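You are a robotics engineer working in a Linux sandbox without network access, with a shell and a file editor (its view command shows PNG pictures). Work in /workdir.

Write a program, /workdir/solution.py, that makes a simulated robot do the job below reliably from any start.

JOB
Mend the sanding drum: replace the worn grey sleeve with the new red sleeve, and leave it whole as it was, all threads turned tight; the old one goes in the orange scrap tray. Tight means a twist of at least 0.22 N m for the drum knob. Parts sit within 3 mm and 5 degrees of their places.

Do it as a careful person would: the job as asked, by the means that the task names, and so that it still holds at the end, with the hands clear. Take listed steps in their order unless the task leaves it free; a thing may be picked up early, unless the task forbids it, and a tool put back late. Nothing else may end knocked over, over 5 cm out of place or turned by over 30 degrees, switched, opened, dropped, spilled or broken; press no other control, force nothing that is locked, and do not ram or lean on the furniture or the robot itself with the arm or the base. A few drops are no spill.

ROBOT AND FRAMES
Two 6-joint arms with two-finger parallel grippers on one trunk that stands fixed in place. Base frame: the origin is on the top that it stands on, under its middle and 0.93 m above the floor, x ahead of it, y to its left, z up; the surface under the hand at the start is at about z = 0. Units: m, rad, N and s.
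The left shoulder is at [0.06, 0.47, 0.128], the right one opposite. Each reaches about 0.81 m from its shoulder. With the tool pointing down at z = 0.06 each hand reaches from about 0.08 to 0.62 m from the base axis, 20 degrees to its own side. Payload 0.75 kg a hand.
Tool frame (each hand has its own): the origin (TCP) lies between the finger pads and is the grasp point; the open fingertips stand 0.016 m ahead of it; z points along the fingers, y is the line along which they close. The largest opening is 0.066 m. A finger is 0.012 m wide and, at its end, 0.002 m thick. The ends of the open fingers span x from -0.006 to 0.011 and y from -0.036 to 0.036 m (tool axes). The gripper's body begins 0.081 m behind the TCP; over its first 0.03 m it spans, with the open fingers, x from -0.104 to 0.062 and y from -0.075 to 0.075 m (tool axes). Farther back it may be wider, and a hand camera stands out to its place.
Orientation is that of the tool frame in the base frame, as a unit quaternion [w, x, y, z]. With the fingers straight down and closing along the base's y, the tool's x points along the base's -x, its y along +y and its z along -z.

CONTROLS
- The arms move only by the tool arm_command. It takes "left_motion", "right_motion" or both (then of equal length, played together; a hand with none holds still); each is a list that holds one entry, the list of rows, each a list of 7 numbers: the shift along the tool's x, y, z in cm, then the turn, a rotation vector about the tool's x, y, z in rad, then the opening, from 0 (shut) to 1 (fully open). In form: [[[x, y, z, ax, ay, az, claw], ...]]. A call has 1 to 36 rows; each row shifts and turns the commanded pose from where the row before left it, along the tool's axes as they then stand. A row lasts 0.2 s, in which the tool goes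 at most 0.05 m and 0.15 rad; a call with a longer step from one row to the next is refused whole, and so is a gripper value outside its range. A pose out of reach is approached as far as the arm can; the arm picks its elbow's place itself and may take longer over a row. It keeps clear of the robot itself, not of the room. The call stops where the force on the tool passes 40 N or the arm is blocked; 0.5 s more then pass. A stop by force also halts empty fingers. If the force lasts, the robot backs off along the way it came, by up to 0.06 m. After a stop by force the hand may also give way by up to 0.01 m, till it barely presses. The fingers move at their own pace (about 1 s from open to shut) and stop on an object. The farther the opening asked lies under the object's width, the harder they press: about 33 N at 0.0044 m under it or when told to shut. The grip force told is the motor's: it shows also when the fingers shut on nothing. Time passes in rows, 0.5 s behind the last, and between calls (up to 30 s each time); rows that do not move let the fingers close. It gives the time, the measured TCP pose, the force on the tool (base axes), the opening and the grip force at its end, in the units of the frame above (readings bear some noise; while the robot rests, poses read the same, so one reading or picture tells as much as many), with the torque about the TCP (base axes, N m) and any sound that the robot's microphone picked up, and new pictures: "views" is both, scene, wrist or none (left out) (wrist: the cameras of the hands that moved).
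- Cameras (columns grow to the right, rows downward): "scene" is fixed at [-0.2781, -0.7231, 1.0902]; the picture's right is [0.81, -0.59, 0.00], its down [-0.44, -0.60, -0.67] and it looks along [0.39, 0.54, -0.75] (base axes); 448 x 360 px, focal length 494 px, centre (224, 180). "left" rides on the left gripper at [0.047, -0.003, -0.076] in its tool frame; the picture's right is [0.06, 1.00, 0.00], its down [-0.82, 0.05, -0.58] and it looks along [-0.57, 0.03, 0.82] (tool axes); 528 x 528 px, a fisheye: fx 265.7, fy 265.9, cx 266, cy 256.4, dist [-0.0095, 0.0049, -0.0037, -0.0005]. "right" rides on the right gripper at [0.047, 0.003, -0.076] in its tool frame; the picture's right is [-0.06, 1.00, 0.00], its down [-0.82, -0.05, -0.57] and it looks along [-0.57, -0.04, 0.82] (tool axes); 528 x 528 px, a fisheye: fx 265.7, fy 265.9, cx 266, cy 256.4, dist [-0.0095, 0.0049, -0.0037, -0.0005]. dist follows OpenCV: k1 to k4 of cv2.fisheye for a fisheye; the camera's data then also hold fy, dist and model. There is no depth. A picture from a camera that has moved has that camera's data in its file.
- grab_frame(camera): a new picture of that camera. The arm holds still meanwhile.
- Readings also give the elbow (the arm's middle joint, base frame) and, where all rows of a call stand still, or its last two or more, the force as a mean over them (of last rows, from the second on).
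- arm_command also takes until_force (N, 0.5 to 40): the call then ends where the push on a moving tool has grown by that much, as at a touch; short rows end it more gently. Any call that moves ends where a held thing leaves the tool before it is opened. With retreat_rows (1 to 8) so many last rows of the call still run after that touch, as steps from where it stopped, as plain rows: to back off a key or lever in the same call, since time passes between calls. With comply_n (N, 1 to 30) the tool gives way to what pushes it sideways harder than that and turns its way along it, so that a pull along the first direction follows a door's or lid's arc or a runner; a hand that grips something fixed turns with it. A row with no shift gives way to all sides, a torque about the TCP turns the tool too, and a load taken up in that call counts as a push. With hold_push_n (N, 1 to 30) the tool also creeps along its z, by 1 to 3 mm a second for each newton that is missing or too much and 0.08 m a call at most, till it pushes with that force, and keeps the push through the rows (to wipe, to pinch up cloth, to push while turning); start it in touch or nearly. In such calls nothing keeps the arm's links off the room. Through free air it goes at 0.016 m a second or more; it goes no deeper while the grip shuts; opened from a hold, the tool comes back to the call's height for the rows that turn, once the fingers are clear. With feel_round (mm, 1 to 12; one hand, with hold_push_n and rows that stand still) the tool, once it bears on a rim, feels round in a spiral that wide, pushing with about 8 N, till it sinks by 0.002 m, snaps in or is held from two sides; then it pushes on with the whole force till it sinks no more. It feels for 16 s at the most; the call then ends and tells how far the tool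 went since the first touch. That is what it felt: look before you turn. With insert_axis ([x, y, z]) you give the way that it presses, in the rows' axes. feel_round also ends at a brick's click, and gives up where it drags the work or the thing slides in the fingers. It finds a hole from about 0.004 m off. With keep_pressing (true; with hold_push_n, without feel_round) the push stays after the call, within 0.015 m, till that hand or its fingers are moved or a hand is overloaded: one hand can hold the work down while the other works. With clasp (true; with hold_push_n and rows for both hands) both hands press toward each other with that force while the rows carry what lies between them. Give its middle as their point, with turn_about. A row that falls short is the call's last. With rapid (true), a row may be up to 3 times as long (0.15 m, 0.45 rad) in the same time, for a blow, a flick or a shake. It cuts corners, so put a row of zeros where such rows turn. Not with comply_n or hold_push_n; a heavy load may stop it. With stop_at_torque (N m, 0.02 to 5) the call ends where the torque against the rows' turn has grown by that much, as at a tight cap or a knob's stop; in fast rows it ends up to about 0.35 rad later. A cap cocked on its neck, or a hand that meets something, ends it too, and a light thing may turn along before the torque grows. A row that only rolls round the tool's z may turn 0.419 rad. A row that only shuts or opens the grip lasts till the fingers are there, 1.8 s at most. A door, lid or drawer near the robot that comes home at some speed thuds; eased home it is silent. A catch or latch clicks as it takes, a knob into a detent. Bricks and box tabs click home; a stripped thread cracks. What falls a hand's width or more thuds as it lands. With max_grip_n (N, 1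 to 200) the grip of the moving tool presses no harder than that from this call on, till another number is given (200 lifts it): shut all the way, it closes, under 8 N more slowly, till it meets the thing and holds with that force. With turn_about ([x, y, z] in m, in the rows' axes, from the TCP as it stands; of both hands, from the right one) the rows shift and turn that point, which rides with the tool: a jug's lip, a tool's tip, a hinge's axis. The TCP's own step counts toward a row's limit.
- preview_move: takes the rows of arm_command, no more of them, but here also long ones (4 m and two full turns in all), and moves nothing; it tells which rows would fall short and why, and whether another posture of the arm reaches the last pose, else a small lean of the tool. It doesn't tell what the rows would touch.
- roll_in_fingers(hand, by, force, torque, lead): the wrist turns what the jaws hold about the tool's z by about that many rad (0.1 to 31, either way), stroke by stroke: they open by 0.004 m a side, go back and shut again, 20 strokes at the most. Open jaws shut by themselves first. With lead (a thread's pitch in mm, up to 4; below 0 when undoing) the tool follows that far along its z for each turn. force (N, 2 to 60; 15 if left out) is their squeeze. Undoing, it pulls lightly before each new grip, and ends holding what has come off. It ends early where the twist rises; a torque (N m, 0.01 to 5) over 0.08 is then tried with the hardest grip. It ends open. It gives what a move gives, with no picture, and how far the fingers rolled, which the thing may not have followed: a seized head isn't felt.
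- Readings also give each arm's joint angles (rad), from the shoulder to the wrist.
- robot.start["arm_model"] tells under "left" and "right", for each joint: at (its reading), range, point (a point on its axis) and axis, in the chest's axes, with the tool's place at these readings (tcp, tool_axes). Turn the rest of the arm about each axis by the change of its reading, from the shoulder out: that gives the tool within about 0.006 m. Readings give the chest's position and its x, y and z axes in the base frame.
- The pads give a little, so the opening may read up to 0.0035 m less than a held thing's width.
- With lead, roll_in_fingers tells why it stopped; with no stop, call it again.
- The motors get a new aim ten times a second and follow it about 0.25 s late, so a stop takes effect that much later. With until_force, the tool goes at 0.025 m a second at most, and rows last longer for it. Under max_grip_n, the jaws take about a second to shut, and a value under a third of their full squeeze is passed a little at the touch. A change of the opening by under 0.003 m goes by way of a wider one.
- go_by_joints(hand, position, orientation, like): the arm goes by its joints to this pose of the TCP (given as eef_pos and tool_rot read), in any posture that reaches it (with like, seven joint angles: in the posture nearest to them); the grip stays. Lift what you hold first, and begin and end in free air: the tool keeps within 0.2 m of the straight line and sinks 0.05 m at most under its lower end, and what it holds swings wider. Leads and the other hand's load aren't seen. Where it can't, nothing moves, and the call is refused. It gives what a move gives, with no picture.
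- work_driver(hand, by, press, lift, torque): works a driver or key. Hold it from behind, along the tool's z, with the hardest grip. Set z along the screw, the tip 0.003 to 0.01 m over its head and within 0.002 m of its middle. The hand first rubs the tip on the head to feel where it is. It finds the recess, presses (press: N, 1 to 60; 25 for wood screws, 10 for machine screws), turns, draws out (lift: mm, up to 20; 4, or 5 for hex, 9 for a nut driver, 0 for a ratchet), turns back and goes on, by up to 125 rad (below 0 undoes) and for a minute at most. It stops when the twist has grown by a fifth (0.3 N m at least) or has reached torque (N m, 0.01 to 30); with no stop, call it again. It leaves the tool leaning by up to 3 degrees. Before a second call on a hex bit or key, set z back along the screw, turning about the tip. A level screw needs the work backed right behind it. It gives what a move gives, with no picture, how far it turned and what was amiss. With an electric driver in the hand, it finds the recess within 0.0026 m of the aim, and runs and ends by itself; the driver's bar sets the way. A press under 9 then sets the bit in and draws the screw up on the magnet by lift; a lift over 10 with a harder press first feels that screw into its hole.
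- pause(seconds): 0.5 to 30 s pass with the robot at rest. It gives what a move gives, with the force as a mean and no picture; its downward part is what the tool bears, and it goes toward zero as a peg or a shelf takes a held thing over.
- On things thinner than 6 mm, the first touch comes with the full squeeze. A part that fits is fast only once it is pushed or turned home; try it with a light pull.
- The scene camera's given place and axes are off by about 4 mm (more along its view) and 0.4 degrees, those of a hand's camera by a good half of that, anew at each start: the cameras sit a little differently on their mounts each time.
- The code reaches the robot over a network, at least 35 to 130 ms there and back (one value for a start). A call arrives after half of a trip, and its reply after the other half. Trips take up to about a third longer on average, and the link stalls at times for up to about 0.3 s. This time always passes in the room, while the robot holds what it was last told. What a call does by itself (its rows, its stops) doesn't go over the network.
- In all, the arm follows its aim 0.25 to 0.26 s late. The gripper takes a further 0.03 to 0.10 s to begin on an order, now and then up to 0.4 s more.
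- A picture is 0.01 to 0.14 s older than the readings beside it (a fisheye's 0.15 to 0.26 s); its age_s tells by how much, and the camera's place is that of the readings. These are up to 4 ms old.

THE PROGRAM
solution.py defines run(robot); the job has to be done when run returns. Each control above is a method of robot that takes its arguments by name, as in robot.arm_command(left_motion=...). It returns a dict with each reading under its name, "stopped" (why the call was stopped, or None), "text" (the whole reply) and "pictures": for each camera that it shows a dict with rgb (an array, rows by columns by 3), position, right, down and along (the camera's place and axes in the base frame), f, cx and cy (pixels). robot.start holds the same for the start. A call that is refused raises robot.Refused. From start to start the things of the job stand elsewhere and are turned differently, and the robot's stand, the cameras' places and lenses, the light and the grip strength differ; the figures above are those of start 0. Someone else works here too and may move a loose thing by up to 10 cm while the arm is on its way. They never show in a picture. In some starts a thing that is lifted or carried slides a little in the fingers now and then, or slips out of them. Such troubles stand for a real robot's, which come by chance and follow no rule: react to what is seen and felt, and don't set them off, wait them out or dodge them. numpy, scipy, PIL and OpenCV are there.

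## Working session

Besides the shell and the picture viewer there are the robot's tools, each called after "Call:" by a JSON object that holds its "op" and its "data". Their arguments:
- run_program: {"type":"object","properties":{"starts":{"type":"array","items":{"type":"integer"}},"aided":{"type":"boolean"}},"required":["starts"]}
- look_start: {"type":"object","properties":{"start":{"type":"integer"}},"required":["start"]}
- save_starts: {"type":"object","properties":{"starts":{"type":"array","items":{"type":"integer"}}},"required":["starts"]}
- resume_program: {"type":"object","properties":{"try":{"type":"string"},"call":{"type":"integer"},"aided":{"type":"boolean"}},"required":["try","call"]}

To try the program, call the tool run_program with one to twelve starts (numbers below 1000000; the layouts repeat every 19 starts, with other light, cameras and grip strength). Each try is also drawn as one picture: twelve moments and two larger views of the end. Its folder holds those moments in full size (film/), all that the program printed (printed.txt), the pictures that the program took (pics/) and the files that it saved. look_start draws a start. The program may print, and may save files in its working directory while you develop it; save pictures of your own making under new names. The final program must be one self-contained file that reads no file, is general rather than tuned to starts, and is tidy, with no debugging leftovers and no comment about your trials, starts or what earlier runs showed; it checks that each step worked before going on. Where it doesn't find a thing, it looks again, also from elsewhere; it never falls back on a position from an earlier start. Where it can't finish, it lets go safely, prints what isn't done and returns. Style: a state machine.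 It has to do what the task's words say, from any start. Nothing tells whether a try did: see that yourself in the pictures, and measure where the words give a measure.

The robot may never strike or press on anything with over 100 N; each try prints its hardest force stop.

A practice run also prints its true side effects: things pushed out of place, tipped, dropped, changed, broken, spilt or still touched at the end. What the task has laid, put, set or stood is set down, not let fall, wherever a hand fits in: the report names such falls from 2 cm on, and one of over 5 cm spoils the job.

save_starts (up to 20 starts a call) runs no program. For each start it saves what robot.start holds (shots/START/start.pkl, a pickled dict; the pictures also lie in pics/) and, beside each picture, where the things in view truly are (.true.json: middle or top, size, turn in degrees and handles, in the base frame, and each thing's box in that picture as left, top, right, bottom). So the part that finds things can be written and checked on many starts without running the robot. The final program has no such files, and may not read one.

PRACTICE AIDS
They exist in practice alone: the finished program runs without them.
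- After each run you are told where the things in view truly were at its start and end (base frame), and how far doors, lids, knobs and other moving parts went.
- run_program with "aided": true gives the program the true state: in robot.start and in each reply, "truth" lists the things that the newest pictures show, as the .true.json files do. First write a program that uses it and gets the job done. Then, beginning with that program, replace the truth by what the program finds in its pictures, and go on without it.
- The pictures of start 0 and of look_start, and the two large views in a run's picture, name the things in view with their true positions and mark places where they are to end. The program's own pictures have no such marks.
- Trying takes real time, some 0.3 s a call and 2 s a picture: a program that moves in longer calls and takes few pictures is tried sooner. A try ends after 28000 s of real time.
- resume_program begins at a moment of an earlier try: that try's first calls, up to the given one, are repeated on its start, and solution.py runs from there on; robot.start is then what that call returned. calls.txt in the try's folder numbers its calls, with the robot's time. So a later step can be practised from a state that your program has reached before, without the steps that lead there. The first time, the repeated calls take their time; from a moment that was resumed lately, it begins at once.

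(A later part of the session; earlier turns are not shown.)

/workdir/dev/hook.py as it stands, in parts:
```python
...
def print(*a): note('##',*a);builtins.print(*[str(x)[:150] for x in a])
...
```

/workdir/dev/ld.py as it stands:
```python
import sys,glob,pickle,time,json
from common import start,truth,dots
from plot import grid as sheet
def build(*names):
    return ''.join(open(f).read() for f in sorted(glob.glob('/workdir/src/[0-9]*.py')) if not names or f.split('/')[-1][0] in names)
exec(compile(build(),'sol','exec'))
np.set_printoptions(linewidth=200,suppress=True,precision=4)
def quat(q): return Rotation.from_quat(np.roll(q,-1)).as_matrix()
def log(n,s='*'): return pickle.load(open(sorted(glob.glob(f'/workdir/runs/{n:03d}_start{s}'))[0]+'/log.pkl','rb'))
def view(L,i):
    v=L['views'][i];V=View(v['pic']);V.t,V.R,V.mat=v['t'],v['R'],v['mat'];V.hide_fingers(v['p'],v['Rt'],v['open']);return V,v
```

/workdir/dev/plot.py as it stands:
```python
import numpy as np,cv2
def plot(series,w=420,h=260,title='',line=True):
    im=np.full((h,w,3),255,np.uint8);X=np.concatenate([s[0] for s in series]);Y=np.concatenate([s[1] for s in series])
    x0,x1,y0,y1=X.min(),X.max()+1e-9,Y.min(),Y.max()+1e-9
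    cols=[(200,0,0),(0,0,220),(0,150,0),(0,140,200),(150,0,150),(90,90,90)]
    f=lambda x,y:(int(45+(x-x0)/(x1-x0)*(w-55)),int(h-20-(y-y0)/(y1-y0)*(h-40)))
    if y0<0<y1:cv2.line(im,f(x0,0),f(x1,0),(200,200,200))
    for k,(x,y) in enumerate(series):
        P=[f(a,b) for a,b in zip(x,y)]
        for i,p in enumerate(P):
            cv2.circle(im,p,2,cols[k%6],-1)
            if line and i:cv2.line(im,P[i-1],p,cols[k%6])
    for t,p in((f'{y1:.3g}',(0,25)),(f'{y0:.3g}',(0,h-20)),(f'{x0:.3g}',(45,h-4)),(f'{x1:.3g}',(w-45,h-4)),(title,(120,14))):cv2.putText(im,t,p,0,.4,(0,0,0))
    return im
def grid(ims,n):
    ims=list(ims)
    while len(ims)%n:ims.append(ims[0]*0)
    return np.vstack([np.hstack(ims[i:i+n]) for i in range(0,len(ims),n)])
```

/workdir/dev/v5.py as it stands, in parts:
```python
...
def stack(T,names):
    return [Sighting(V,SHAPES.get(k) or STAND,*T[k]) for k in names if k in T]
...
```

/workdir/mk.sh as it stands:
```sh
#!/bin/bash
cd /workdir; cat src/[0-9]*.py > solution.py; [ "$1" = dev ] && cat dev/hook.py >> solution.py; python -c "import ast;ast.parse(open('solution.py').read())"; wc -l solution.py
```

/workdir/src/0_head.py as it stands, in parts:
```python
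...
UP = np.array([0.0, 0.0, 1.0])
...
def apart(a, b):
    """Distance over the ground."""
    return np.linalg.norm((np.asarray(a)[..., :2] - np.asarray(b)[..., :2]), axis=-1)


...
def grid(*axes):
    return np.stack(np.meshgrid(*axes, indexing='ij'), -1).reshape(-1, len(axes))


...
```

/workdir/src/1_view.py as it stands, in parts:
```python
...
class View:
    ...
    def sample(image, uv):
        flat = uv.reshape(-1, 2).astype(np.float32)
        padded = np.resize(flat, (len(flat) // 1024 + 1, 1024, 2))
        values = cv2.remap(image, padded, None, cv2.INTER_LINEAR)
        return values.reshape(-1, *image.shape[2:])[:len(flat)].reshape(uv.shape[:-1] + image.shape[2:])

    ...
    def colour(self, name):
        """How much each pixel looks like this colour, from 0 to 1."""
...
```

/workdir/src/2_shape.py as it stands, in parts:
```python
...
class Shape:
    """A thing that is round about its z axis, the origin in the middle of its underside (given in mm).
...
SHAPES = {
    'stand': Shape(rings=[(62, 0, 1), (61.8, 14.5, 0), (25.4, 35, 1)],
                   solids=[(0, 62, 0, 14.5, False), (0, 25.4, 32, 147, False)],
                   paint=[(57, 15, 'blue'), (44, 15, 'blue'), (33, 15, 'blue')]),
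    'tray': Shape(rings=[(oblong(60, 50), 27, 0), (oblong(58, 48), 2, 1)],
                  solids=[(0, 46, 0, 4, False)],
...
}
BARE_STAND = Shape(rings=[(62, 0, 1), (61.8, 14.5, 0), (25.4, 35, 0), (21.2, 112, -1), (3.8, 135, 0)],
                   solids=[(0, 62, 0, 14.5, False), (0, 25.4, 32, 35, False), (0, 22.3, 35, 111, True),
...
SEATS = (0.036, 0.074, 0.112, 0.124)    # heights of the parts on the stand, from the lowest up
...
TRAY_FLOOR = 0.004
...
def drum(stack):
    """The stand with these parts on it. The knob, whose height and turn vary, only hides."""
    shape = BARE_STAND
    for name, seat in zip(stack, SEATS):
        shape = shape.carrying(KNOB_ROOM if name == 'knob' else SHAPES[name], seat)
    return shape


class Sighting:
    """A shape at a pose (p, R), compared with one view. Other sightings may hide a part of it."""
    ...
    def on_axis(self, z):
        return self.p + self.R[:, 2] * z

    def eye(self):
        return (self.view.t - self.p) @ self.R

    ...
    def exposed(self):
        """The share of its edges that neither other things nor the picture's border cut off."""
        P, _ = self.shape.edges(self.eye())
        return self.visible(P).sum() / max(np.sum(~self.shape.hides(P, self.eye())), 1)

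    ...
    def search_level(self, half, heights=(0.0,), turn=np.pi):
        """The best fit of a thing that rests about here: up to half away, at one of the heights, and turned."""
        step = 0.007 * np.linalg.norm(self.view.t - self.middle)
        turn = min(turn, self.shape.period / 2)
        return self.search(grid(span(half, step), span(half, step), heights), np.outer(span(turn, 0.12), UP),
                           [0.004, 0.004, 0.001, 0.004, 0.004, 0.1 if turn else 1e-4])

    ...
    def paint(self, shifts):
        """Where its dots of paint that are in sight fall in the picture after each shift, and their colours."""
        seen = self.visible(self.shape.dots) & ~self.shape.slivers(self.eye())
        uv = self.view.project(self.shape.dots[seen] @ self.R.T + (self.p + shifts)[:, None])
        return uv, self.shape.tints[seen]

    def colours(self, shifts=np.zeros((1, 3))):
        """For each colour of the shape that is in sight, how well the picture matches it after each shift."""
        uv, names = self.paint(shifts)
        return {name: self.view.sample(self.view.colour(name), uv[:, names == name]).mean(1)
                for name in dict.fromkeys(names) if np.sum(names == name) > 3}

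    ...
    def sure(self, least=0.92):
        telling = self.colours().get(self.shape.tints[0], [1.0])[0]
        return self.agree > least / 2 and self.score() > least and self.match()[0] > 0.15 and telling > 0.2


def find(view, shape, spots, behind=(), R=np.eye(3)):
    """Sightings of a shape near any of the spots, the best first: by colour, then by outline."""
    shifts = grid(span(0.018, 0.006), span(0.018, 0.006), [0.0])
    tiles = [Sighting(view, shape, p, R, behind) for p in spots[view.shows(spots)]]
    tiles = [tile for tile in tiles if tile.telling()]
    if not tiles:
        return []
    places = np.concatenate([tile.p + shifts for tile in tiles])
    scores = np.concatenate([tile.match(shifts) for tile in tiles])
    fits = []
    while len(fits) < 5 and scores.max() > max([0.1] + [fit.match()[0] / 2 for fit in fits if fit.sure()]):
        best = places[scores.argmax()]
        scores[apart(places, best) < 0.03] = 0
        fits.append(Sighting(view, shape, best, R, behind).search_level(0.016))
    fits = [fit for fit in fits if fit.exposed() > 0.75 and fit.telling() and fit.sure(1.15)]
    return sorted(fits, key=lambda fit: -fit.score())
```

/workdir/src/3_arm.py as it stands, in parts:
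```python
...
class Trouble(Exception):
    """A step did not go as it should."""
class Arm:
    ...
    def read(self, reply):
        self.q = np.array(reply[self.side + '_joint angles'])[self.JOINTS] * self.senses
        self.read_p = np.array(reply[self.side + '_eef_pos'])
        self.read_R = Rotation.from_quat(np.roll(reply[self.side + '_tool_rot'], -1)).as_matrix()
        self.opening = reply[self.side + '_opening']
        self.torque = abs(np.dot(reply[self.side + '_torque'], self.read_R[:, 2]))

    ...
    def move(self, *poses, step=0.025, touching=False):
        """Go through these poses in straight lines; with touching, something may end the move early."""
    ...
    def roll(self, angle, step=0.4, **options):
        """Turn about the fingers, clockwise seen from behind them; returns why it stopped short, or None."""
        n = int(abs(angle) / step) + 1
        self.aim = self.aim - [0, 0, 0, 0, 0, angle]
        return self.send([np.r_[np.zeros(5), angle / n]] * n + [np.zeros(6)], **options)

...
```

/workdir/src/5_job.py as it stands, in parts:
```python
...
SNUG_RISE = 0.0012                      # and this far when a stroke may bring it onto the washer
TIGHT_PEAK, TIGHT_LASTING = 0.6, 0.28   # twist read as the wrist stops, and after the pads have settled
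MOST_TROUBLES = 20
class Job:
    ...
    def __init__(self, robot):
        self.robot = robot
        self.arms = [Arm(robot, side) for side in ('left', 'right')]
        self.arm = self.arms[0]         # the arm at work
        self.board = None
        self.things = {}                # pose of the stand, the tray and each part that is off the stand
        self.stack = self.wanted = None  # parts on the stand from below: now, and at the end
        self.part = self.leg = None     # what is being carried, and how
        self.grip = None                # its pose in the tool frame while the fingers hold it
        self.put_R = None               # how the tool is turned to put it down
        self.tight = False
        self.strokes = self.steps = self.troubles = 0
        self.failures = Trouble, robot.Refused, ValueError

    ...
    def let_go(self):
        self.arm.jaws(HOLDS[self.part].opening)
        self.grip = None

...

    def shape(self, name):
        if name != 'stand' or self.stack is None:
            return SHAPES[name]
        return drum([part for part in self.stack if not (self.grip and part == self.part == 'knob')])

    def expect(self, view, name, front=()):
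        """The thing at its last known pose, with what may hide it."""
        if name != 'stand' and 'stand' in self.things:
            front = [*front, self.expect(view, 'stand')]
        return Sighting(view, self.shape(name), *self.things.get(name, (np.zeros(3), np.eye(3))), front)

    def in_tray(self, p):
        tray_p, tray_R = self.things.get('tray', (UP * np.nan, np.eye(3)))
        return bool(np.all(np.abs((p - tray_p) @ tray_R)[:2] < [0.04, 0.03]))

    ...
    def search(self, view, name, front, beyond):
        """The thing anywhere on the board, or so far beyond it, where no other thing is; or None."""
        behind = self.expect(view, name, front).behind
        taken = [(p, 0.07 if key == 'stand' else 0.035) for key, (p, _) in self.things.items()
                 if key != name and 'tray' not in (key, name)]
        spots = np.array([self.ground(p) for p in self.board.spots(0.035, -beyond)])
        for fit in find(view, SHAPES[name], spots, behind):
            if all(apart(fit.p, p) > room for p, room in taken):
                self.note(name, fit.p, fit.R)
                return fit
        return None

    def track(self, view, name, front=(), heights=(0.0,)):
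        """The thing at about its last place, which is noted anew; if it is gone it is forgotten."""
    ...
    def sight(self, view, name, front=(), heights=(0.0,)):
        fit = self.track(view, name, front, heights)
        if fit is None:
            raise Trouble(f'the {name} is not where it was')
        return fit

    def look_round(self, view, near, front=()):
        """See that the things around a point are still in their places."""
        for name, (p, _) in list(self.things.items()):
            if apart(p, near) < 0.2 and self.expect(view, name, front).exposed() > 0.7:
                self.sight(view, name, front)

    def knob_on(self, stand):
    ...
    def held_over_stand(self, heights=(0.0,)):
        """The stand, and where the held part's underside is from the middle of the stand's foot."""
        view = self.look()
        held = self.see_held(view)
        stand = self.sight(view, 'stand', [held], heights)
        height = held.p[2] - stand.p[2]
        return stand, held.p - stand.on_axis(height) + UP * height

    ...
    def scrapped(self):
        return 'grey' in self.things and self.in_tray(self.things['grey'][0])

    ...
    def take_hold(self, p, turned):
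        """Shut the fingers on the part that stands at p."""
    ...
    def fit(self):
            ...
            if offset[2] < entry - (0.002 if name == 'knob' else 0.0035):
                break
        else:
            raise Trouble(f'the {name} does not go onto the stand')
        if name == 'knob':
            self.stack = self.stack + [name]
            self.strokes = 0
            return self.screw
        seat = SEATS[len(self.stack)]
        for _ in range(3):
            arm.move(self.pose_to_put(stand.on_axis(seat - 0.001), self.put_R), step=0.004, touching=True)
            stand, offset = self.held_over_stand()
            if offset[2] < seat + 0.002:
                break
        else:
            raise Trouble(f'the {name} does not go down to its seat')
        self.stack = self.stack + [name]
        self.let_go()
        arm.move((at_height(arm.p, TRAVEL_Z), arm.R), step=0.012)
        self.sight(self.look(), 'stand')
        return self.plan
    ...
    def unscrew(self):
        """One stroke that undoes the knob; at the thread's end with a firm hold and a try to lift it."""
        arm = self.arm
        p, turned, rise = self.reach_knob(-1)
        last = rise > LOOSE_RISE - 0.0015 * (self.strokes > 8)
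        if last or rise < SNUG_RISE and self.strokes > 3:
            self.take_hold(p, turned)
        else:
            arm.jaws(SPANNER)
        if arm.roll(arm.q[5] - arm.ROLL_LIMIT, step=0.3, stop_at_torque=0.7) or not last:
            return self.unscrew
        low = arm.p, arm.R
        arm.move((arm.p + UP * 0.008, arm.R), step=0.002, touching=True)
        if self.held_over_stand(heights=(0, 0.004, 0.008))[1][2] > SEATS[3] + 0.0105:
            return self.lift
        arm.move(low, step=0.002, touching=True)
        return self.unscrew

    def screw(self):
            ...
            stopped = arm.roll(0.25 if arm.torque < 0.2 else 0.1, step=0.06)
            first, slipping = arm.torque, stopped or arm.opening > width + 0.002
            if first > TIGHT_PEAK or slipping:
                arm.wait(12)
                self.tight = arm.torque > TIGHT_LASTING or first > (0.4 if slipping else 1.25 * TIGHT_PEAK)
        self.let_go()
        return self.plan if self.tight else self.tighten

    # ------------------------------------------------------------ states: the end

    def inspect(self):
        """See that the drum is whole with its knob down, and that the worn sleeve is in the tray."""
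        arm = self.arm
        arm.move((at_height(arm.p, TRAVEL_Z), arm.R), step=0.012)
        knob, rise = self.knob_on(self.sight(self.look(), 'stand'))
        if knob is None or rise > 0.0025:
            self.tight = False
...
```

```bash
cd /workdir/dev && sed -n 440,510p ../runs/017_start8/log.txt | cut -c1-200; sed -n 660,700p ../runs/017_start3/log.txt | cut -c1-200
```

```text
      sight stand 0.87 {'blue': 0.64, 'yellow': 0.84, 'steel': 0.32} x1.00 [274.3, -127.4, 11.0] tilt 0 err [0.0, -1.1, -0.5] T[0.275, -0.122, 0.079] -111.0 tilt 0
      on knob 0.97 {'black': 0.83, 'brass': 0.85} x1.00 [274.3, -127.2, 135.3] tilt 1 err [0.1, -0.6, -1.2] T[0.275, -0.122, 0.148] 76.0 tilt 0 rise 0.3
      jaws 0 0.0343 p [273.3, -127.8, 163.3]
      roll 5.33 j6 -2.946 T 0.05 o 0.0343 p [274.9, -132.5, 162.9]
== screw knob t=611 real=1510
      jaws 0.056 0.0565 p [273.9, -130.9, 163.4]
  [94] t612 r n 119 p [273.9, -130.9, 163.3] ax [-0.2 -0.6] yaw -109 off [0.4, -0.9, 2.2] [-2.3 -1.3  3.3] o 0.0565 F [-0.1, 0.6, -2.6] elb 1.571
      sight stand 0.90 {'blue': 0.66, 'yellow': 0.91, 'steel': 0.66} x1.00 [274.9, -133.1, 10.7] tilt 0 err [-0.4, -0.3, -0.8] T[0.276, -0.128, 0.079] -117.0 tilt 0
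      on knob 0.96 {'black': 0.76, 'brass': 0.69} x1.00 [275.1, -133.3, 134.4] tilt 0 err [-0.1, -0.7, -1.1] T[0.276, -0.128, 0.147] 131.0 tilt 0 rise -0.6
      roll -5.38 j6 2.429 T 0.04 o 0.0565 p [273.9, -129.3, 164.6]
  [95] t617 r n 150 p [273.6, -129.0, 164.8] ax [-0.  -0.1] yaw -161 off [0.4, -0.6, 2.4] [-2.4 -1.2  2.9] o 0.0565 F [-0.5, 2.1, -2.9] elb 1.567
      sight stand 0.91 {'blue': 0.65, 'yellow': 0.79, 'steel': 0.38} x1.00 [274.5, -132.5, 12.3] tilt 0 err [-0.6, 0.2, 0.8] T[0.276, -0.128, 0.079] -117.0 tilt 0
      on knob 0.99 {'black': 0.85, 'brass': 0.88} x1.00 [274.4, -132.7, 134.4] tilt 0 err [-0.9, -0.1, -1.1] T[0.276, -0.128, 0.147] 131.0 tilt 0 rise -0.6
      jaws 0 0.0342 p [274.4, -132.7, 163.3]
   STOP stopped in row 9 (right hand): the torque grew by the amount asked; the commanded pose is now the measured one [-1.1, -1.7, 0.1] 0.32
      roll 5.25 j6 -0.072 T 0.32 o 0.0342 p [275.5, -134.1, 163.0]
== tighten knob t=624 real=1552
      jaws 0.056 0.0562 p [275.4, -134.0, 163.1]
  [96] t626 r n 198 p [275.2, -133.9, 163.0] ax [0.1 0. ] yaw 57 off [0.4, -0.3, 2.3] [-2.3 -1.4  3.4] o 0.0562 F [-0.8, -0.8, 0.2] elb 1.587
      sight stand 0.86 {'blue': 0.62, 'yellow': 0.73, 'steel': 0.32} x1.00 [275.3, -134.1, 11.0] tilt 0 err [-0.1, 0.6, -0.5] T[0.276, -0.13, 0.079] -120.0 tilt 0
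      on knob 0.97 {'black': 0.89, 'brass': 0.84} x1.00 [275.4, -133.8, 134.0] tilt 0 err [0.0, 0.7, -0.5] T[0.276, -0.13, 0.146] -4.0 tilt 0 rise -1.0
      roll -2.48 j6 2.431 T 0.01 o 0.0562 p [275.2, -134.1, 163.0]
  [97] t628 r n 148 p [275.5, -134.2, 163.0] ax [ 0.1 -0.3] yaw -162 off [0.5, -0.6, 2.3] [-2.4 -1.2  3.3] o 0.0562 F [0.2, 1.3, 1.2] elb 1.587
      sight stand 0.86 {'blue': 0.65, 'yellow': 0.8, 'steel': 0.35} x1.00 [274.6, -134.6, 11.6] tilt 0 err [-0.6, 0.1, 0.1] T[0.276, -0.13, 0.079] -120.0 tilt 0
      on knob 0.96 {'black': 0.83, 'brass': 0.83} x1.00 [274.2, -134.8, 134.0] tilt 1 err [-1.0, -0.2, -0.5] T[0.276, -0.13, 0.146] -4.0 tilt 0 rise -1.0
      jaws 0 0.0344 p [274.0, -134.5, 163.5]
      roll 0.25 j6 1.817 T 0.39 o 0.0344 p [273.4, -133.8, 163.5]
      roll 0.1 j6 1.716 T 0.4 o 0.0344 p [273.5, -133.7, 163.5]
      roll 0.1 j6 1.628 T 0.48 o 0.0344 p [273.5, -133.6, 163.5]
      roll 0.1 j6 1.531 T 0.58 o 0.0344 p [273.4, -133.6, 163.5]
      roll 0.1 j6 1.429 T 0.54 o 0.0344 p [273.2, -133.7, 163.6]
      roll 0.1 j6 1.333 T 0.59 o 0.0343 p [273.3, -133.6, 163.5]
      roll 0.1 j6 1.203 T 0.2 o 0.0343 p [273.2, -134.2, 163.7]
      roll 0.1 j6 1.117 T 0.4 o 0.0343 p [273.1, -134.0, 163.7]
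      roll 0.1 j6 1.033 T 0.55 o 0.0343 p [273.3, -133.8, 163.7]
      roll 0.1 j6 0.927 T 0.48 o 0.0345 p [273.3, -134.2, 163.7]
      roll 0.1 j6 0.82 T 0.47 o 0.0345 p [273.5, -134.3, 163.8]
      roll 0.1 j6 0.723 T 0.37 o 0.0345 p [273.4, -133.9, 163.8]
      roll 0.1 j6 0.613 T 0.26 o 0.0345 p [273.0, -134.3, 163.8]
      roll 0.1 j6 0.534 T 0.59 o 0.0345 p [273.2, -133.5, 163.8]
      roll 0.1 j6 0.41 T 0.25 o 0.0346 p [273.1, -134.7, 163.8]
      roll 0.1 j6 0.333 T 0.55 o 0.0346 p [273.6, -134.0, 163.8]
      roll 0.1 j6 0.225 T 0.43 o 0.0346 p [273.1, -134.5, 164.0]
      roll 0.1 j6 0.106 T 0.19 o 0.0346 p [273.1, -134.6, 164.1]
      roll 0.25 j6 -0.119 T 0.51 o 0.0346 p [272.9, -134.0, 164.1]
      roll 0.1 j6 -0.239 T 0.27 o 0.0346 p [272.6, -134.3, 164.2]
      roll 0.1 j6 -0.323 T 0.52 o 0.0346 p [272.8, -133.9, 164.1]
      roll 0.1 j6 -0.438 T 0.3 o 0.0346 p [272.7, -134.2, 164.1]
      roll 0.1 j6 -0.518 T 0.5 o 0.0346 p [273.1, -134.0, 164.1]
      roll 0.1 j6 -0.628 T 0.43 o 0.0346 p [273.0, -134.2, 164.2]
      roll 0.1 j6 -0.74 T 0.2 o 0.0346 p [272.8, -134.3, 164.2]
      roll 0.25 j6 -0.974 T 0.47 o 0.0348 p [272.7, -133.9, 164.2]
      roll 0.1 j6 -1.075 T 0.42 o 0.0348 p [273.0, -134.1, 164.3]
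      roll 0.1 j6 -1.173 T 0.45 o 0.0348 p [273.2, -134.1, 164.3]
      roll 0.1 j6 -1.269 T 0.43 o 0.0348 p [273.0, -134.0, 164.4]
      roll 0.1 j6 -1.367 T 0.42 o 0.0348 p [273.1, -134.1, 164.4]
      roll 0.1 j6 -1.456 T 0.72 o 0.0349 p [273.8, -134.2, 164.1]
      wait T 0.4
      jaws 0.056 0.056 p [273.7, -133.8, 164.6]
== plan knob t=678 real=1746
== inspect knob t=678 real=1746
  [98] t680 r n 159 p [273.0, -133.5, 216.7] ax [0.1 0.4] yaw -27 off [1.1, -0.4, 3.2] [-2.4 -1.4  2.9] o 0.056 F [-0.4, 0.6, -3.7] elb 1.445
      sight stand 0.83 {'blue': 0.79, 'steel': 0.73} x1.00 [272.6, -133.4, 12.0] tilt 0 err [0.3, 0.4, 0.5] T[0.273, -0.129, 0.079] 95.0 tilt 0
      on knob 0.97 {'black': 0.95, 'brass': 0.74} x1.00 [272.9, -133.2, 133.6] tilt 0 err [0.5, 0.4, -0.9] T[0.273, -0.129, 0.146] 158.0 tilt 0 rise -1.4
  [99] t683 r n 256 p [254.0, -214.5, 291.7] ax [0.2 0.7] yaw -1 off [0.2, -1.1, 3.3] [-2.4 -1.4  2.4] o 0.056 F [0.8, 1.9, -1.4] elb 1.489
      sight tray 0.97 {'orange': 0.41, 'not orange': 0.73} x1.00 [207.1, -283.0, 6.9] tilt 0 err [0.4, -1.3, -4.1] T[0.207, -0.277, 0.025] -92.0 tilt 0
      sight grey 0.76 {'tan': 0.48} x1.00 [204.9, -279.6, 15.6] tilt 0 err [-0.8, 0.2, 0.6] T[0.206, -0.275, 0.034] -111.0 tilt 0
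== finish knob t=683 real=1761
## Done: the drum has its new sleeve, the knob is tight and the worn sleeve is in the tray.
      sight stand 0.93 {'blue': 0.76, 'yellow': 0.89, 'steel': 0.67} x1.00 [265.6, -56.8, 10.5] tilt 0 err [0.4, -1.1, -1.0] T[0.267, -0.057, 0.079] -91.0 tilt 0
      on knob 0.98 {'black': 0.87, 'brass': 0.75} x1.00 [265.9, -57.2, 134.2] tilt 0 err [0.5, -1.4, -1.3] T[0.267, -0.057, 0.147] -164.0 tilt 0 rise -0.8
      roll -5.37 j6 2.424 T 0.04 o 0.0564 p [266.3, -55.9, 164.1]
  [142] t803 r n 90 p [265.5, -55.1, 164.1] ax [-0.1  0.2] yaw -158 off [-1.6, -4.5, -0.4] [-1.6  2.2 -0.1] o 0.0564 F [-0.6, -1.4, -1.1] elb 1.312
      sight stand 0.88 {'blue': 0.65, 'yellow': 0.83, 'steel': 0.35} x1.00 [265.0, -56.0, 11.0] tilt 0 err [-0.5, -0.3, -0.5] T[0.267, -0.057, 0.079] -91.0 tilt 0
      on knob 0.97 {'black': 0.87, 'brass': 0.82} x1.00 [264.7, -56.1, 134.1] tilt 0 err [-0.7, -0.3, -1.4] T[0.267, -0.057, 0.147] -164.0 tilt 0 rise -0.9
      jaws 0 0.0341 p [265.1, -56.1, 164.2]
   STOP stopped in row 8 (right hand): the torque grew by the amount asked; the commanded pose is now the measured one [-2.8, -2.8, -0.5] 0.24
      roll 5.26 j6 0.342 T 0.24 o 0.0341 p [265.6, -57.9, 163.8]
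== tighten knob t=812 real=1962
      jaws 0.056 0.0566 p [265.7, -57.7, 163.7]
  [143] t814 r n 177 p [265.2, -57.4, 163.9] ax [ 0.3 -0.1] yaw 84 off [-1.6, -3.9, -0.2] [-1.7  1.9  0.2] o 0.0566 F [2.5, 2.7, 2.1] elb 1.318
      sight stand 0.80 {'blue': 0.57, 'yellow': 0.48, 'steel': 0.26} x1.00 [265.4, -57.5, 11.5] tilt 0 err [0.2, 1.3, -0.0] T[0.267, -0.06, 0.079] -99.0 tilt 0
      on knob 0.99 {'black': 0.85, 'brass': 0.81} x1.00 [265.2, -57.3, 134.0] tilt 0 err [-0.2, 1.4, -0.5] T[0.267, -0.06, 0.146] 84.0 tilt 0 rise -1.0
      roll -2.08 j6 2.429 T 0.04 o 0.0566 p [265.4, -57.9, 163.9]
  [144] t817 r n 89 p [265.2, -57.9, 163.8] ax [ 0.1 -0.5] yaw -158 off [-1.6, -3.7, -0.3] [-1.6  2.1  0.1] o 0.0566 F [-0.6, 0.4, 0.2] elb 1.318
      sight stand 0.88 {'blue': 0.65, 'yellow': 0.84, 'steel': 0.32} x1.00 [264.8, -58.4, 11.4] tilt 0 err [-0.7, 0.6, -0.1] T[0.267, -0.06, 0.079] -99.0 tilt 0
      on knob 0.96 {'black': 0.88, 'brass': 0.81} x1.00 [264.2, -58.3, 133.9] tilt 0 err [-1.2, 0.5, -0.6] T[0.267, -0.06, 0.146] 84.0 tilt 0 rise -1.1
      jaws 0 0.0345 p [264.5, -58.0, 164.2]
      roll 0.25 j6 2.211 T 0.24 o 0.0345 p [264.7, -57.7, 164.3]
      roll 0.1 j6 2.112 T 0.28 o 0.0345 p [264.6, -57.7, 164.2]
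      roll 0.1 j6 2.019 T 0.31 o 0.0345 p [264.6, -57.7, 164.2]
      roll 0.1 j6 1.927 T 0.44 o 0.0345 p [264.6, -57.6, 164.2]
      roll 0.1 j6 1.827 T 0.43 o 0.0345 p [264.6, -57.6, 164.2]
      roll 0.1 j6 1.73 T 0.43 o 0.0345 p [264.6, -57.6, 164.1]
      roll 0.1 j6 1.632 T 0.5 o 0.0345 p [264.6, -57.6, 164.1]
      roll 0.1 j6 1.536 T 0.55 o 0.0345 p [264.6, -57.6, 164.1]
      roll 0.1 j6 1.44 T 0.65 o 0.0345 p [264.7, -57.6, 164.1]
      wait T 0.27
      roll 0.1 j6 1.346 T 0.75 o 0.0346 p [264.6, -57.5, 164.1]
      wait T 0.32
      jaws 0.056 0.0566 p [264.5, -57.2, 164.1]
== plan knob t=844 real=2023
== inspect knob t=844 real=2023
  [145] t846 r n 204 p [264.6, -58.0, 215.3] ax [0.4 0.4] yaw 137 off [-2.4, -4.1, -0.3] [-1.6  1.8  0. ] o 0.0566 F [-3.7, -7.7, -4.2] elb 1.155
      sight stand 0.89 {'blue': 0.73, 'steel': 0.55} x1.00 [264.9, -57.5, 11.9] tilt 1 err [-0.5, 0.5, 0.3] T[0.267, -0.06, 0.079] -100.0 tilt 0
      on knob 0.97 {'black': 0.9, 'brass': 0.74} x1.00 [264.2, -57.9, 133.1] tilt 0 err [-1.2, 0.8, -1.4] T[0.267, -0.06, 0.146] 20.0 tilt 0 rise -1.9
  [146] t852 r n 253 p [270.2, -134.9, 292.3] ax [ 0.1 -0. ] yaw 0 off [-1.1, -1.7, 0.6] [-2.1  1.9 -0.1] o 0.0566 F [-0.4, -0.2, -3.3] elb 1.187
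      sight tray 0.97 {'orange': 0.46, 'not orange': 0.86} x1.00 [259.9, -210.3, 13.0] tilt 0 err [-0.7, 1.4, 2.0] T[0.264, -0.213, 0.025] -82.0 tilt 0
      sight grey 0.75 {'tan': 0.47} x1.00 [260.6, -212.8, 14.9] tilt 0 err [1.0, -0.1, -0.1] T[0.263, -0.214, 0.034] -89.0 tilt 0
== finish knob t=852 real=2036
```

```bash
cd /workdir/dev && cat > m2.py <<'E'
from ld import *
S=SHAPES['grey']
SCRAP=Shape(S.rings,S.solids,[(32,0,'orange'),(24.7,38,'not orange')])
for s in (1,2,3,5,8,12):
    L=log(17,s);seen=set()
    for i,v in enumerate(L['views']):
        th=v['things']
        if 'grey' in th and 'tray' in th and 'stand' in th and apart(th['grey'][0],th['tray'][0])<.03 and not(v['grip'] and v['part']=='grey'):
            key=tuple((v['t']*30).round())
            if key in seen:continue
            seen.add(key)
            V,v=view(L,i);p,R=th['grey']
            st=Sighting(V,drum(v['stack']),*th['stand'])
            e=Sighting(V,SCRAP,p,R,[st])
            if e.exposed()<.7 or apart(v['t'],p)>.3:continue
            f=e.search_level(0.006,(0,),turn=.12)
            print(s,i,v['tag'],'eye',e.eye().round(2),'agree %.2f'%f.agree,{str(k):round(float(x[0]),2) for k,x in f.colours().items()},'x%.2f'%f.exposed(),((f.p-p)*1000).round(1),f.sure(),f.sure(1.15))
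E
python m2.py
```

```text
1 43 set_down eye [-0.05  0.    0.17] agree 0.91 {'orange': 0.74, 'not orange': 0.98} x1.00 [0.6 0.2 0.2] True True
1 54 deliver eye [-0.04  0.18  0.28] agree 0.81 {'orange': 0.38, 'not orange': 0.62} x1.00 [-0.6 -0.7 -0. ] True True
1 55 fit eye [-0.03  0.18  0.23] agree 0.83 {'orange': 0.32, 'not orange': 0.79} x1.00 [-0.2 -0.3 -0. ] True True
1 66 fit eye [-0.03  0.18  0.18] agree 0.77 {'orange': 0.28, 'not orange': 0.59} x1.00 [0.1 0.1 0.5] True True
1 68 fetch eye [ 0.08 -0.04  0.28] agree 0.90 {'orange': 0.35, 'not orange': 0.96} x0.73 [-0.4  0.8  0.1] True True
1 83 fetch eye [0.08 0.06 0.27] agree 0.86 {'orange': 0.55, 'not orange': 0.88} x0.94 [-0.7  0.5  0.2] True True
2 43 set_down eye [-0.05  0.    0.17] agree 0.92 {'orange': 0.6, 'not orange': 1.0} x1.00 [0.1 0.4 0.3] True True
2 65 fetch eye [-0.1   0.13  0.27] agree 0.85 {'orange': 0.22, 'not orange': 0.34} x0.71 [-0.7 -0.8  0.7] True False
2 76 fetch eye [ 0.08 -0.06  0.28] agree 0.94 {'orange': 0.32, 'not orange': 0.87} x0.80 [-0.1  0.5 -0.6] True True
3 43 set_down eye [-0.04 -0.    0.17] agree 0.92 {'orange': 0.7, 'not orange': 1.0} x1.00 [-0.2 -0.1 -0.2] True True
3 47 deliver eye [-0.04  0.17  0.27] agree 0.71 {'orange': 0.33, 'not orange': 0.46} x1.00 [-0.8 -3.3 -1.7] True False
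3 48 fit eye [-0.04  0.16  0.22] agree 0.80 {'orange': 0.33, 'not orange': 0.59} x1.00 [0.7 2.5 0.5] True True
3 57 fit eye [-0.04  0.16  0.21] agree 0.79 {'orange': 0.31, 'not orange': 0.55} x1.00 [0.5 2.7 0.9] True True
3 64 fit eye [-0.05  0.17  0.26] agree 0.70 {'orange': 0.31, 'not orange': 0.34} x1.00 [0.4 2.7 1.4] True False
3 72 fit eye [-0.04  0.16  0.18] agree 0.87 {'orange': 0.21, 'not orange': 0.65} x1.00 [0.1 0.3 0.1] True True
3 73 fit eye [-0.04  0.16  0.27] agree 0.80 {'orange': 0.28, 'not orange': 0.52} x1.00 [0.1 0.5 0.2] True True
3 74 fetch eye [0.07 0.13 0.28] agree 0.88 {'orange': 0.51, 'not orange': 0.74} x1.00 [-0.3  0.5 -0.5] True True
3 85 survey eye [-0.04  0.08  0.35] agree 0.74 {'orange': 0.55, 'not orange': 0.33} x1.00 [ 0.2 -0.1 -0.5] True True
3 88 fit eye [-0.04  0.16  0.24] agree 0.88 {'orange': 0.23, 'not orange': 0.61} x1.00 [-0.   0.1  0.1] True True
3 112 fetch eye [0.08 0.02 0.28] agree 0.91 {'orange': 0.42, 'not orange': 0.96} x0.71 [ 0.1  0.9 -0.8] True True
3 122 survey eye [-0.03  0.25  0.35] agree 0.52 {'orange': 0.29, 'not orange': 0.63} x1.00 [-1.5  2.8 -0.8] True False
3 129 screw eye [0.02 0.2  0.23] agree 0.78 {'orange': 0.14, 'not orange': 0.41} x0.92 [0.1 0.5 0.2] False False
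3 145 inspect eye [0.04 0.12 0.28] agree 0.84 {'orange': 0.41, 'not orange': 0.72} x1.00 [-0.3  1.2 -0.7] True True
5 39 set_down eye [-0.04  0.01  0.17] agree 0.85 {'orange': 0.67, 'not orange': 0.97} x1.00 [0.  0.3 0.2] True True
5 49 deliver eye [-0.    0.18  0.28] agree 0.68 {'orange': 0.38, 'not orange': 0.37} x1.00 [-0.3 -1.8 -0.6] True False
5 50 fit eye [-0.01  0.19  0.23] agree 0.70 {'orange': 0.34, 'not orange': 0.5} x1.00 [ 0.3  0.3 -0.3] True False
5 54 fit eye [-0.01  0.19  0.28] agree 0.65 {'orange': 0.36, 'not orange': 0.33} x1.00 [-0.1  1.   1.5] True False
5 62 fit eye [-0.01  0.19  0.18] agree 0.68 {'orange': 0.32, 'not orange': 0.61} x0.82 [0.1 1.  1.2] True False
5 72 fetch eye [0.08 0.06 0.28] agree 0.76 {'orange': 0.51, 'not orange': 0.8} x0.83 [-1.5  0.2  1.5] True True
8 43 set_down eye [-0.04  0.    0.17] agree 0.88 {'orange': 0.78, 'not orange': 1.0} x1.00 [0.1 0.4 0.5] True True
8 53 deliver eye [0.03 0.15 0.28] agree 0.82 {'orange': 0.43, 'not orange': 0.61} x1.00 [-1.3 -1.7 -0.7] True True
8 54 fit eye [0.03 0.16 0.22] agree 0.84 {'orange': 0.4, 'not orange': 0.69} x0.97 [ 0.6  0.2 -0.4] True True
8 82 screw eye [0.09 0.2  0.22] agree 0.74 {'orange': 0.45, 'not orange': 0.58} x0.90 [ 0.4 -1.3 -0.5] True True
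8 98 inspect eye [0.03 0.17 0.28] agree 0.84 {'orange': 0.42, 'not orange': 0.54} x1.00 [ 0.1 -0.5  0.3] True True
8 99 inspect eye [0.   0.07 0.35] agree 0.81 {'orange': 0.58, 'not orange': 0.55} x1.00 [0.1 0.6 0.8] True True
12 45 set_down eye [-0.05  0.    0.17] agree 0.89 {'orange': 0.72, 'not orange': 1.0} x1.00 [-0.9  0.   0.3] True True
12 49 deliver eye [-0.03  0.3   0.27] agree 0.78 {'orange': 0.4, 'not orange': 0.5} x0.70 [-0.6 -1.2  0.6] True True
12 55 deliver eye [-0.02  0.16  0.27] agree 0.85 {'orange': 0.37, 'not orange': 0.53} x1.00 [-0.7 -1.4 -0.6] True True
12 56 fit eye [-0.03  0.17  0.22] agree 0.87 {'orange': 0.33, 'not orange': 0.63} x1.00 [ 0.1  0.4 -0.2] True True
12 59 fit eye [-0.02  0.17  0.26] agree 0.83 {'orange': 0.34, 'not orange': 0.54} x1.00 [0.2 0.6 0.1] True True
12 66 fit eye [-0.02  0.17  0.18] agree 0.85 {'orange': 0.29, 'not orange': 0.65} x1.00 [0.4 1.1 0.4] True True
12 68 fetch eye [ 0.07 -0.03  0.27] agree 0.94 {'orange': 0.38, 'not orange': 0.98} x0.89 [0.8 1.8 0.3] True True
12 135 fetch eye [ 0.07 -0.03  0.27] agree 0.91 {'orange': 0.39, 'not orange': 0.98} x0.85 [-0.   3.1  0.2] True True
```

```bash
cd /workdir/dev && cat > m3.py <<'E'
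from ld import *
S=SHAPES['grey']
T={}
for s in (1,2,3,5,8,12):
    L=log(17,s);seen=set()
    for i,v in enumerate(L['views']):
        th=v['things']
        if 'grey' in th and 'tray' in th and 'stand' in th and apart(th['grey'][0],th['tray'][0])<.03 and not(v['grip'] and v['part']=='grey'):
            key=tuple((v['t']*30).round())
            if key in seen:continue
            seen.add(key)
            V,v=view(L,i);p,R=th['grey']
            st=Sighting(V,drum(v['stack']),*th['stand']);V.colour('orange')
            for nm,pt in dict(floor=(33,0,'orange'),wall=(25.7,28,'grey'),rim=(24.7,38,'orange'),inner=(23.8,30,'tan')).items():
                e=Sighting(V,Shape(S.rings,S.solids,[pt]),p,R,[st])
                if e.exposed()<.7 or apart(v['t'],p)>.3:continue
                uv=e.paint(np.zeros((1,3)))[0][0]
                if len(uv):T.setdefault(nm,[]).append(np.stack([V.sample(t,uv) for t in V.cache['tone']],1))
for k,v in T.items():
    v=np.concatenate(v);print(k,len(v),np.percentile(v,[10,50,90],axis=0).round(2).T.tolist())
E
python m3.py
```

```text
floor 660 [[0.69, 0.78, 0.88], [-0.87, -0.76, -0.41], [-0.78, -0.5, -0.18]]
wall 290 [[0.2, 0.29, 0.46], [-0.2, -0.08, -0.05], [-0.97, -0.49, -0.26]]
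rim 961 [[0.26, 0.35, 0.47], [-0.39, -0.29, -0.21], [-0.27, -0.08, 0.09]]
inner 551 [[0.28, 0.34, 0.5], [-0.46, -0.34, -0.3], [-0.71, -0.16, 0.06]]
```

```bash
cd /workdir && python - <<'E'
import re
def sub(f,a,b,n=1):
    s=open(f).read();assert s.count(a)>=1,(f,a);open(f,'w').write(s.replace(a,b) if n==0 else s.replace(a,b,n))
sub('src/1_view.py',"""    'black':""","""    'shaded orange': ((0.78, -0.72, -0.5), (0.18, 0.28, 0.7)),
    'black':""")
sub('src/2_shape.py',"BARE_STAND =","""SCRAP = Shape(SHAPES['grey'].rings, SHAPES['grey'].solids,           # a sleeve in the tray takes on its hue
              paint=[(24.7, 38, 'tan'), (33, 0, 'shaded orange')])
BARE_STAND =""")
J='src/5_job.py'
sub(J,"""    def shape(self, name):
""","""    def shape(self, name):
        if name == 'grey' and self.scrapped():
            return SCRAP
""")
sub(J,"""        for fit in find(view, SHAPES[name], spots, behind):
""","""        fits = []
        if name == 'grey' and 'tray' in self.things:
            floor = self.things['tray'][0] + grid([-0.017, 0.017], [-0.017, 0.017], [TRAY_FLOOR])
            fits = [fit for fit in find(view, SCRAP, floor, behind) if self.in_tray(fit.p)]
        for fit in fits or find(view, SHAPES[name], spots, behind):
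""")
sub(J,"""        \"\"\"See that the things around a point are still in their places.\"\"\"
        for name, (p, _) in list(self.things.items()):
            if apart(p, near) < 0.2 and self.expect(view, name, front).exposed() > 0.7:
                self.sight(view, name, front)
""","""        \"\"\"See that the things around a point are in their places, but for one just missed and found there.\"\"\"
        for name, (p, R) in list(self.things.items()):
            in_sight = apart(p, near) < 0.2 and self.expect(view, name, front).exposed() > 0.7
            if in_sight and not self.track(view, name, front):
                before, self.missed[name, self.part] = self.missed.get((name, self.part)), p
                if before is None or apart(before, p) > 0.01:
                    raise Trouble(f'the {name} is not where it was')
                self.things[name] = p, R
""")
sub(J,"""        self.stack = self.wanted = None""","""        self.missed = {}                # where a thing was not seen while a part was being handled
        self.stack = self.wanted = None""")
sub(J,"""stand.on_axis(seat - 0.001), self.put_R), step=0.004, touching=True)
            stand, offset = self.held_over_stand()
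            if offset[2] < seat + 0.002:""","""stand.on_axis(seat - 0.001), self.put_R), step=0.004, touching=True)
            stand, offset = self.held_over_stand()
            if offset[2] < seat + 0.002 + 0.0015 * attempt:""")
sub(J,"""        seat = SEATS[len(self.stack)]
        for _ in range(3):""","""        seat = SEATS[len(self.stack)]
        for attempt in range(3):""")
s=open(J).read()
a=s.index("        self.take_hold(p, turned)\n        width, slipping");b=s.index("    # ------------------------------------------------------------ states: the end")
s=s[:a]+'''        self.take_hold(p, turned)
        arm.move((arm.p - UP * 0.002, arm.R), step=0.002, touching=True)     # presses the stand onto the mat
        width, loaded, slipping = arm.opening, 0, False
        while arm.q[5] > 0.3 - arm.ROLL_LIMIT and not self.tight and not slipping:
            stopped = arm.roll(0.25 if arm.torque < 0.15 else 0.1, step=0.06)
            loaded += arm.torque > TWIST_ENOUGH
            slipping = stopped or arm.opening > width + 0.002
            self.tight = arm.torque > TWIST_AMPLE or loaded >= (1 if slipping else 4)
        self.let_go()
        return self.plan if self.tight else self.tighten

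'''+s[b:]
s=s.replace("TIGHT_PEAK, TIGHT_LASTING = 0.6, 0.28   # twist read as the wrist stops, and after the pads have settled","TWIST_ENOUGH, TWIST_AMPLE = 0.38, 0.58  # as read, with the wrist's friction; more would turn the stand")
open(J,'w').write(s)
E
./mk.sh dev; cd dev; cat > m4.py <<'E'
from ld import *
n=0
for s in (1,2,3,5,8,12):
    L=log(17,s);seen=set()
    for i,v in enumerate(L['views']):
        th=v['things']
        if 'tray' in th and 'stand' in th and v['tag'] in('survey','inspect','fetch','deliver') and not(v['grip'] and v['part']=='grey'):
            tr={t['name']:t for t in v['truth']}
            if 'worn grey sleeve' not in tr:continue
            inn=apart(tr['worn grey sleeve']['centre'],tr['orange scrap tray']['centre'])<.03
            key=tuple((v['t']*20).round())+(inn,)
            if key in seen:continue
            seen.add(key)
            V,v=view(L,i)
            st=Sighting(V,drum(v['stack']),*th['stand'])
            floor=th['tray'][0]+grid([-0.017, 0.017], [-0.017, 0.017], [TRAY_FLOOR])
            x=Sighting(V,SCRAP,floor.mean(0),behind=[st]).exposed()
            if x<.75:continue
            F=find(V,SCRAP,floor,[st])
            print(s,i,v['tag'],inn,'d %.2f'%apart(v['t'],floor[0]),[('%.2f'%f.agree,[round(float(x[0]),2) for k,x in f.colours().items()]) for f in F])
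E
python m4.py
```

```text
1575 solution.py
1 4 survey False d 0.13 []
1 23 deliver False d 0.12 []
1 26 fetch False d 0.20 []
1 27 fetch False d 0.20 []
1 33 fetch False d 0.20 []
1 47 deliver True d 0.33 [('0.82', [0.25, 0.87]), ('0.81', [0.24, 0.88])]
1 54 deliver True d 0.20 [('0.83', [0.47, 0.88])]
1 63 deliver True d 0.20 [('0.80', [0.48, 0.87])]
1 69 survey True d 0.09 [('0.76', [0.4, 0.73])]
1 73 survey True d 0.14 [('0.70', [0.36, 0.9])]
1 83 fetch True d 0.12 [('0.86', [0.44, 0.66])]
2 35 deliver False d 0.17 []
2 76 fetch True d 0.10 [('0.94', [0.34, 0.38])]
2 77 survey True d 0.09 [('0.84', [0.32, 0.78])]
2 81 survey True d 0.14 [('0.80', [0.29, 0.9])]
2 82 survey True d 0.32 []
2 84 survey True d 0.10 [('0.81', [0.29, 0.37])]
2 85 survey True d 0.21 [('0.81', [0.28, 0.87])]
2 86 survey True d 0.25 [('0.72', [0.25, 0.83])]
2 96 survey True d 0.21 [('0.80', [0.27, 0.86])]
3 4 survey False d 0.17 []
3 26 fetch False d 0.18 []
3 27 fetch False d 0.18 []
3 29 deliver False d 0.16 []
3 33 fetch False d 0.17 []
3 47 deliver True d 0.19 [('0.72', [0.33, 0.79])]
3 74 fetch True d 0.17 [('0.87', [0.38, 0.77])]
3 77 deliver True d 0.18 [('0.86', [0.43, 0.82])]
3 85 survey True d 0.09 [('0.75', [0.33, 0.86])]
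3 103 survey True d 0.09 [('0.84', [0.35, 0.86])]
3 116 survey True d 0.11 [('0.87', [0.35, 0.62])]
3 117 survey True d 0.17 [('0.79', [0.24, 0.89])]
3 118 survey True d 0.35 []
3 120 survey True d 0.05 [('0.77', [0.32, 0.54])]
3 121 survey True d 0.22 [('0.79', [0.34, 0.85])]
3 122 survey True d 0.27 []
3 145 inspect True d 0.15 [('0.85', [0.44, 0.77])]
5 19 deliver False d 0.13 []
5 22 fetch False d 0.20 []
5 23 fetch False d 0.20 []
5 29 fetch False d 0.20 []
5 31 deliver False d 0.34 []
5 49 deliver True d 0.20 [('0.70', [0.28, 0.77])]
5 55 fetch True d 0.35 []
5 72 fetch True d 0.13 [('0.76', [0.41, 0.59])]
5 73 survey True d 0.10 []
5 74 survey True d 0.40 [('0.94', [0.2, 0.86])]
5 100 survey True d 0.11 []
5 101 survey True d 0.18 []
5 102 survey True d 0.37 [('0.90', [0.2, 0.83]), ('0.87', [0.2, 0.83])]
8 3 survey False d 0.14 []
8 4 survey False d 0.15 []
8 26 fetch False d 0.18 []
8 27 fetch False d 0.18 []
8 33 fetch False d 0.18 []
8 35 deliver False d 0.33 []
8 53 deliver True d 0.18 [('0.82', [0.43, 0.84])]
8 58 fetch True d 0.33 [('0.84', [0.26, 0.72])]
8 61 deliver True d 0.18 [('0.84', [0.49, 0.85])]
8 99 inspect True d 0.09 [('0.78', [0.45, 0.82])]
12 4 survey False d 0.15 []
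12 25 deliver False d 0.13 []
12 28 fetch False d 0.19 []
12 29 fetch False d 0.18 []
12 31 deliver False d 0.08 []
12 35 fetch False d 0.19 []
12 52 fetch True d 0.32 [('0.85', [0.21, 0.76])]
12 55 deliver True d 0.18 [('0.85', [0.39, 0.88])]
12 68 fetch True d 0.09 [('0.92', [0.37, 0.39])]
12 69 survey True d 0.09 [('0.81', [0.35, 0.82])]
12 72 survey True d 0.12 [('0.90', [0.33, 0.6])]
12 73 survey True d 0.15 [('0.77', [0.32, 0.9])]
12 86 survey True d 0.34 []
12 88 survey True d 0.06 [('0.81', [0.31, 0.47])]
12 89 survey True d 0.23 [('0.78', [0.33, 0.83])]
12 90 survey True d 0.27 [('0.81', [0.24, 0.79])]
```

```bash
cd /workdir && python - <<'E'
def sub(f,a,b,n=1):
    s=open(f).read();assert s.count(a)>=1,(f,a);open(f,'w').write(s.replace(a,b) if n==0 else s.replace(a,b,n))
sub('src/1_view.py',"""    'orange':""","""    'warm tan': ((0.37, -0.34, -0.15), (0.14, 0.14, 0.8)),
    'orange':""")
sub('src/2_shape.py',"[(24.7, 38, 'tan'), (33","[(24.7, 38, 'warm tan'), (23.8, 31, 'warm tan'), (33")
E
./mk.sh dev; cd dev; python m4.py | awk '{print}' | grep -v "False d .... \[\]" | cut -c1-100 | awk 'NR%2==0 || /\[\]/'
```

```text
1576 solution.py
1 54 deliver True d 0.20 [('0.81', [0.79, 0.88])]
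1 69 survey True d 0.09 [('0.76', [0.83, 0.73])]
1 83 fetch True d 0.12 [('0.86', [0.74, 0.66])]
2 77 survey True d 0.09 [('0.84', [0.83, 0.78])]
2 82 survey True d 0.32 [('0.76', [0.71, 0.85])]
2 85 survey True d 0.21 [('0.81', [0.8, 0.87])]
2 96 survey True d 0.21 [('0.80', [0.79, 0.86])]
3 74 fetch True d 0.17 [('0.88', [0.73, 0.77])]
3 85 survey True d 0.09 [('0.75', [0.82, 0.86])]
3 116 survey True d 0.11 [('0.87', [0.79, 0.62])]
3 118 survey True d 0.35 [('0.80', [0.73, 0.81])]
3 121 survey True d 0.22 [('0.77', [0.81, 0.85])]
3 145 inspect True d 0.15 [('0.85', [0.74, 0.77])]
5 55 fetch True d 0.35 [('0.79', [0.65, 0.69])]
5 73 survey True d 0.10 [('0.58', [0.83, 0.84])]
5 100 survey True d 0.11 [('0.73', [0.84, 0.6])]
5 101 survey True d 0.18 []
5 102 survey True d 0.37 [('0.90', [0.73, 0.83]), ('0.87', [0.73, 0.83])]
8 58 fetch True d 0.33 [('0.85', [0.71, 0.72])]
8 99 inspect True d 0.09 [('0.79', [0.86, 0.83])]
12 55 deliver True d 0.18 [('0.86', [0.81, 0.88])]
12 69 survey True d 0.09 [('0.76', [0.83, 0.82])]
12 73 survey True d 0.15 [('0.75', [0.82, 0.9])]
12 88 survey True d 0.06 [('0.81', [0.68, 0.47])]
12 90 survey True d 0.27 [('0.80', [0.76, 0.79])]
```

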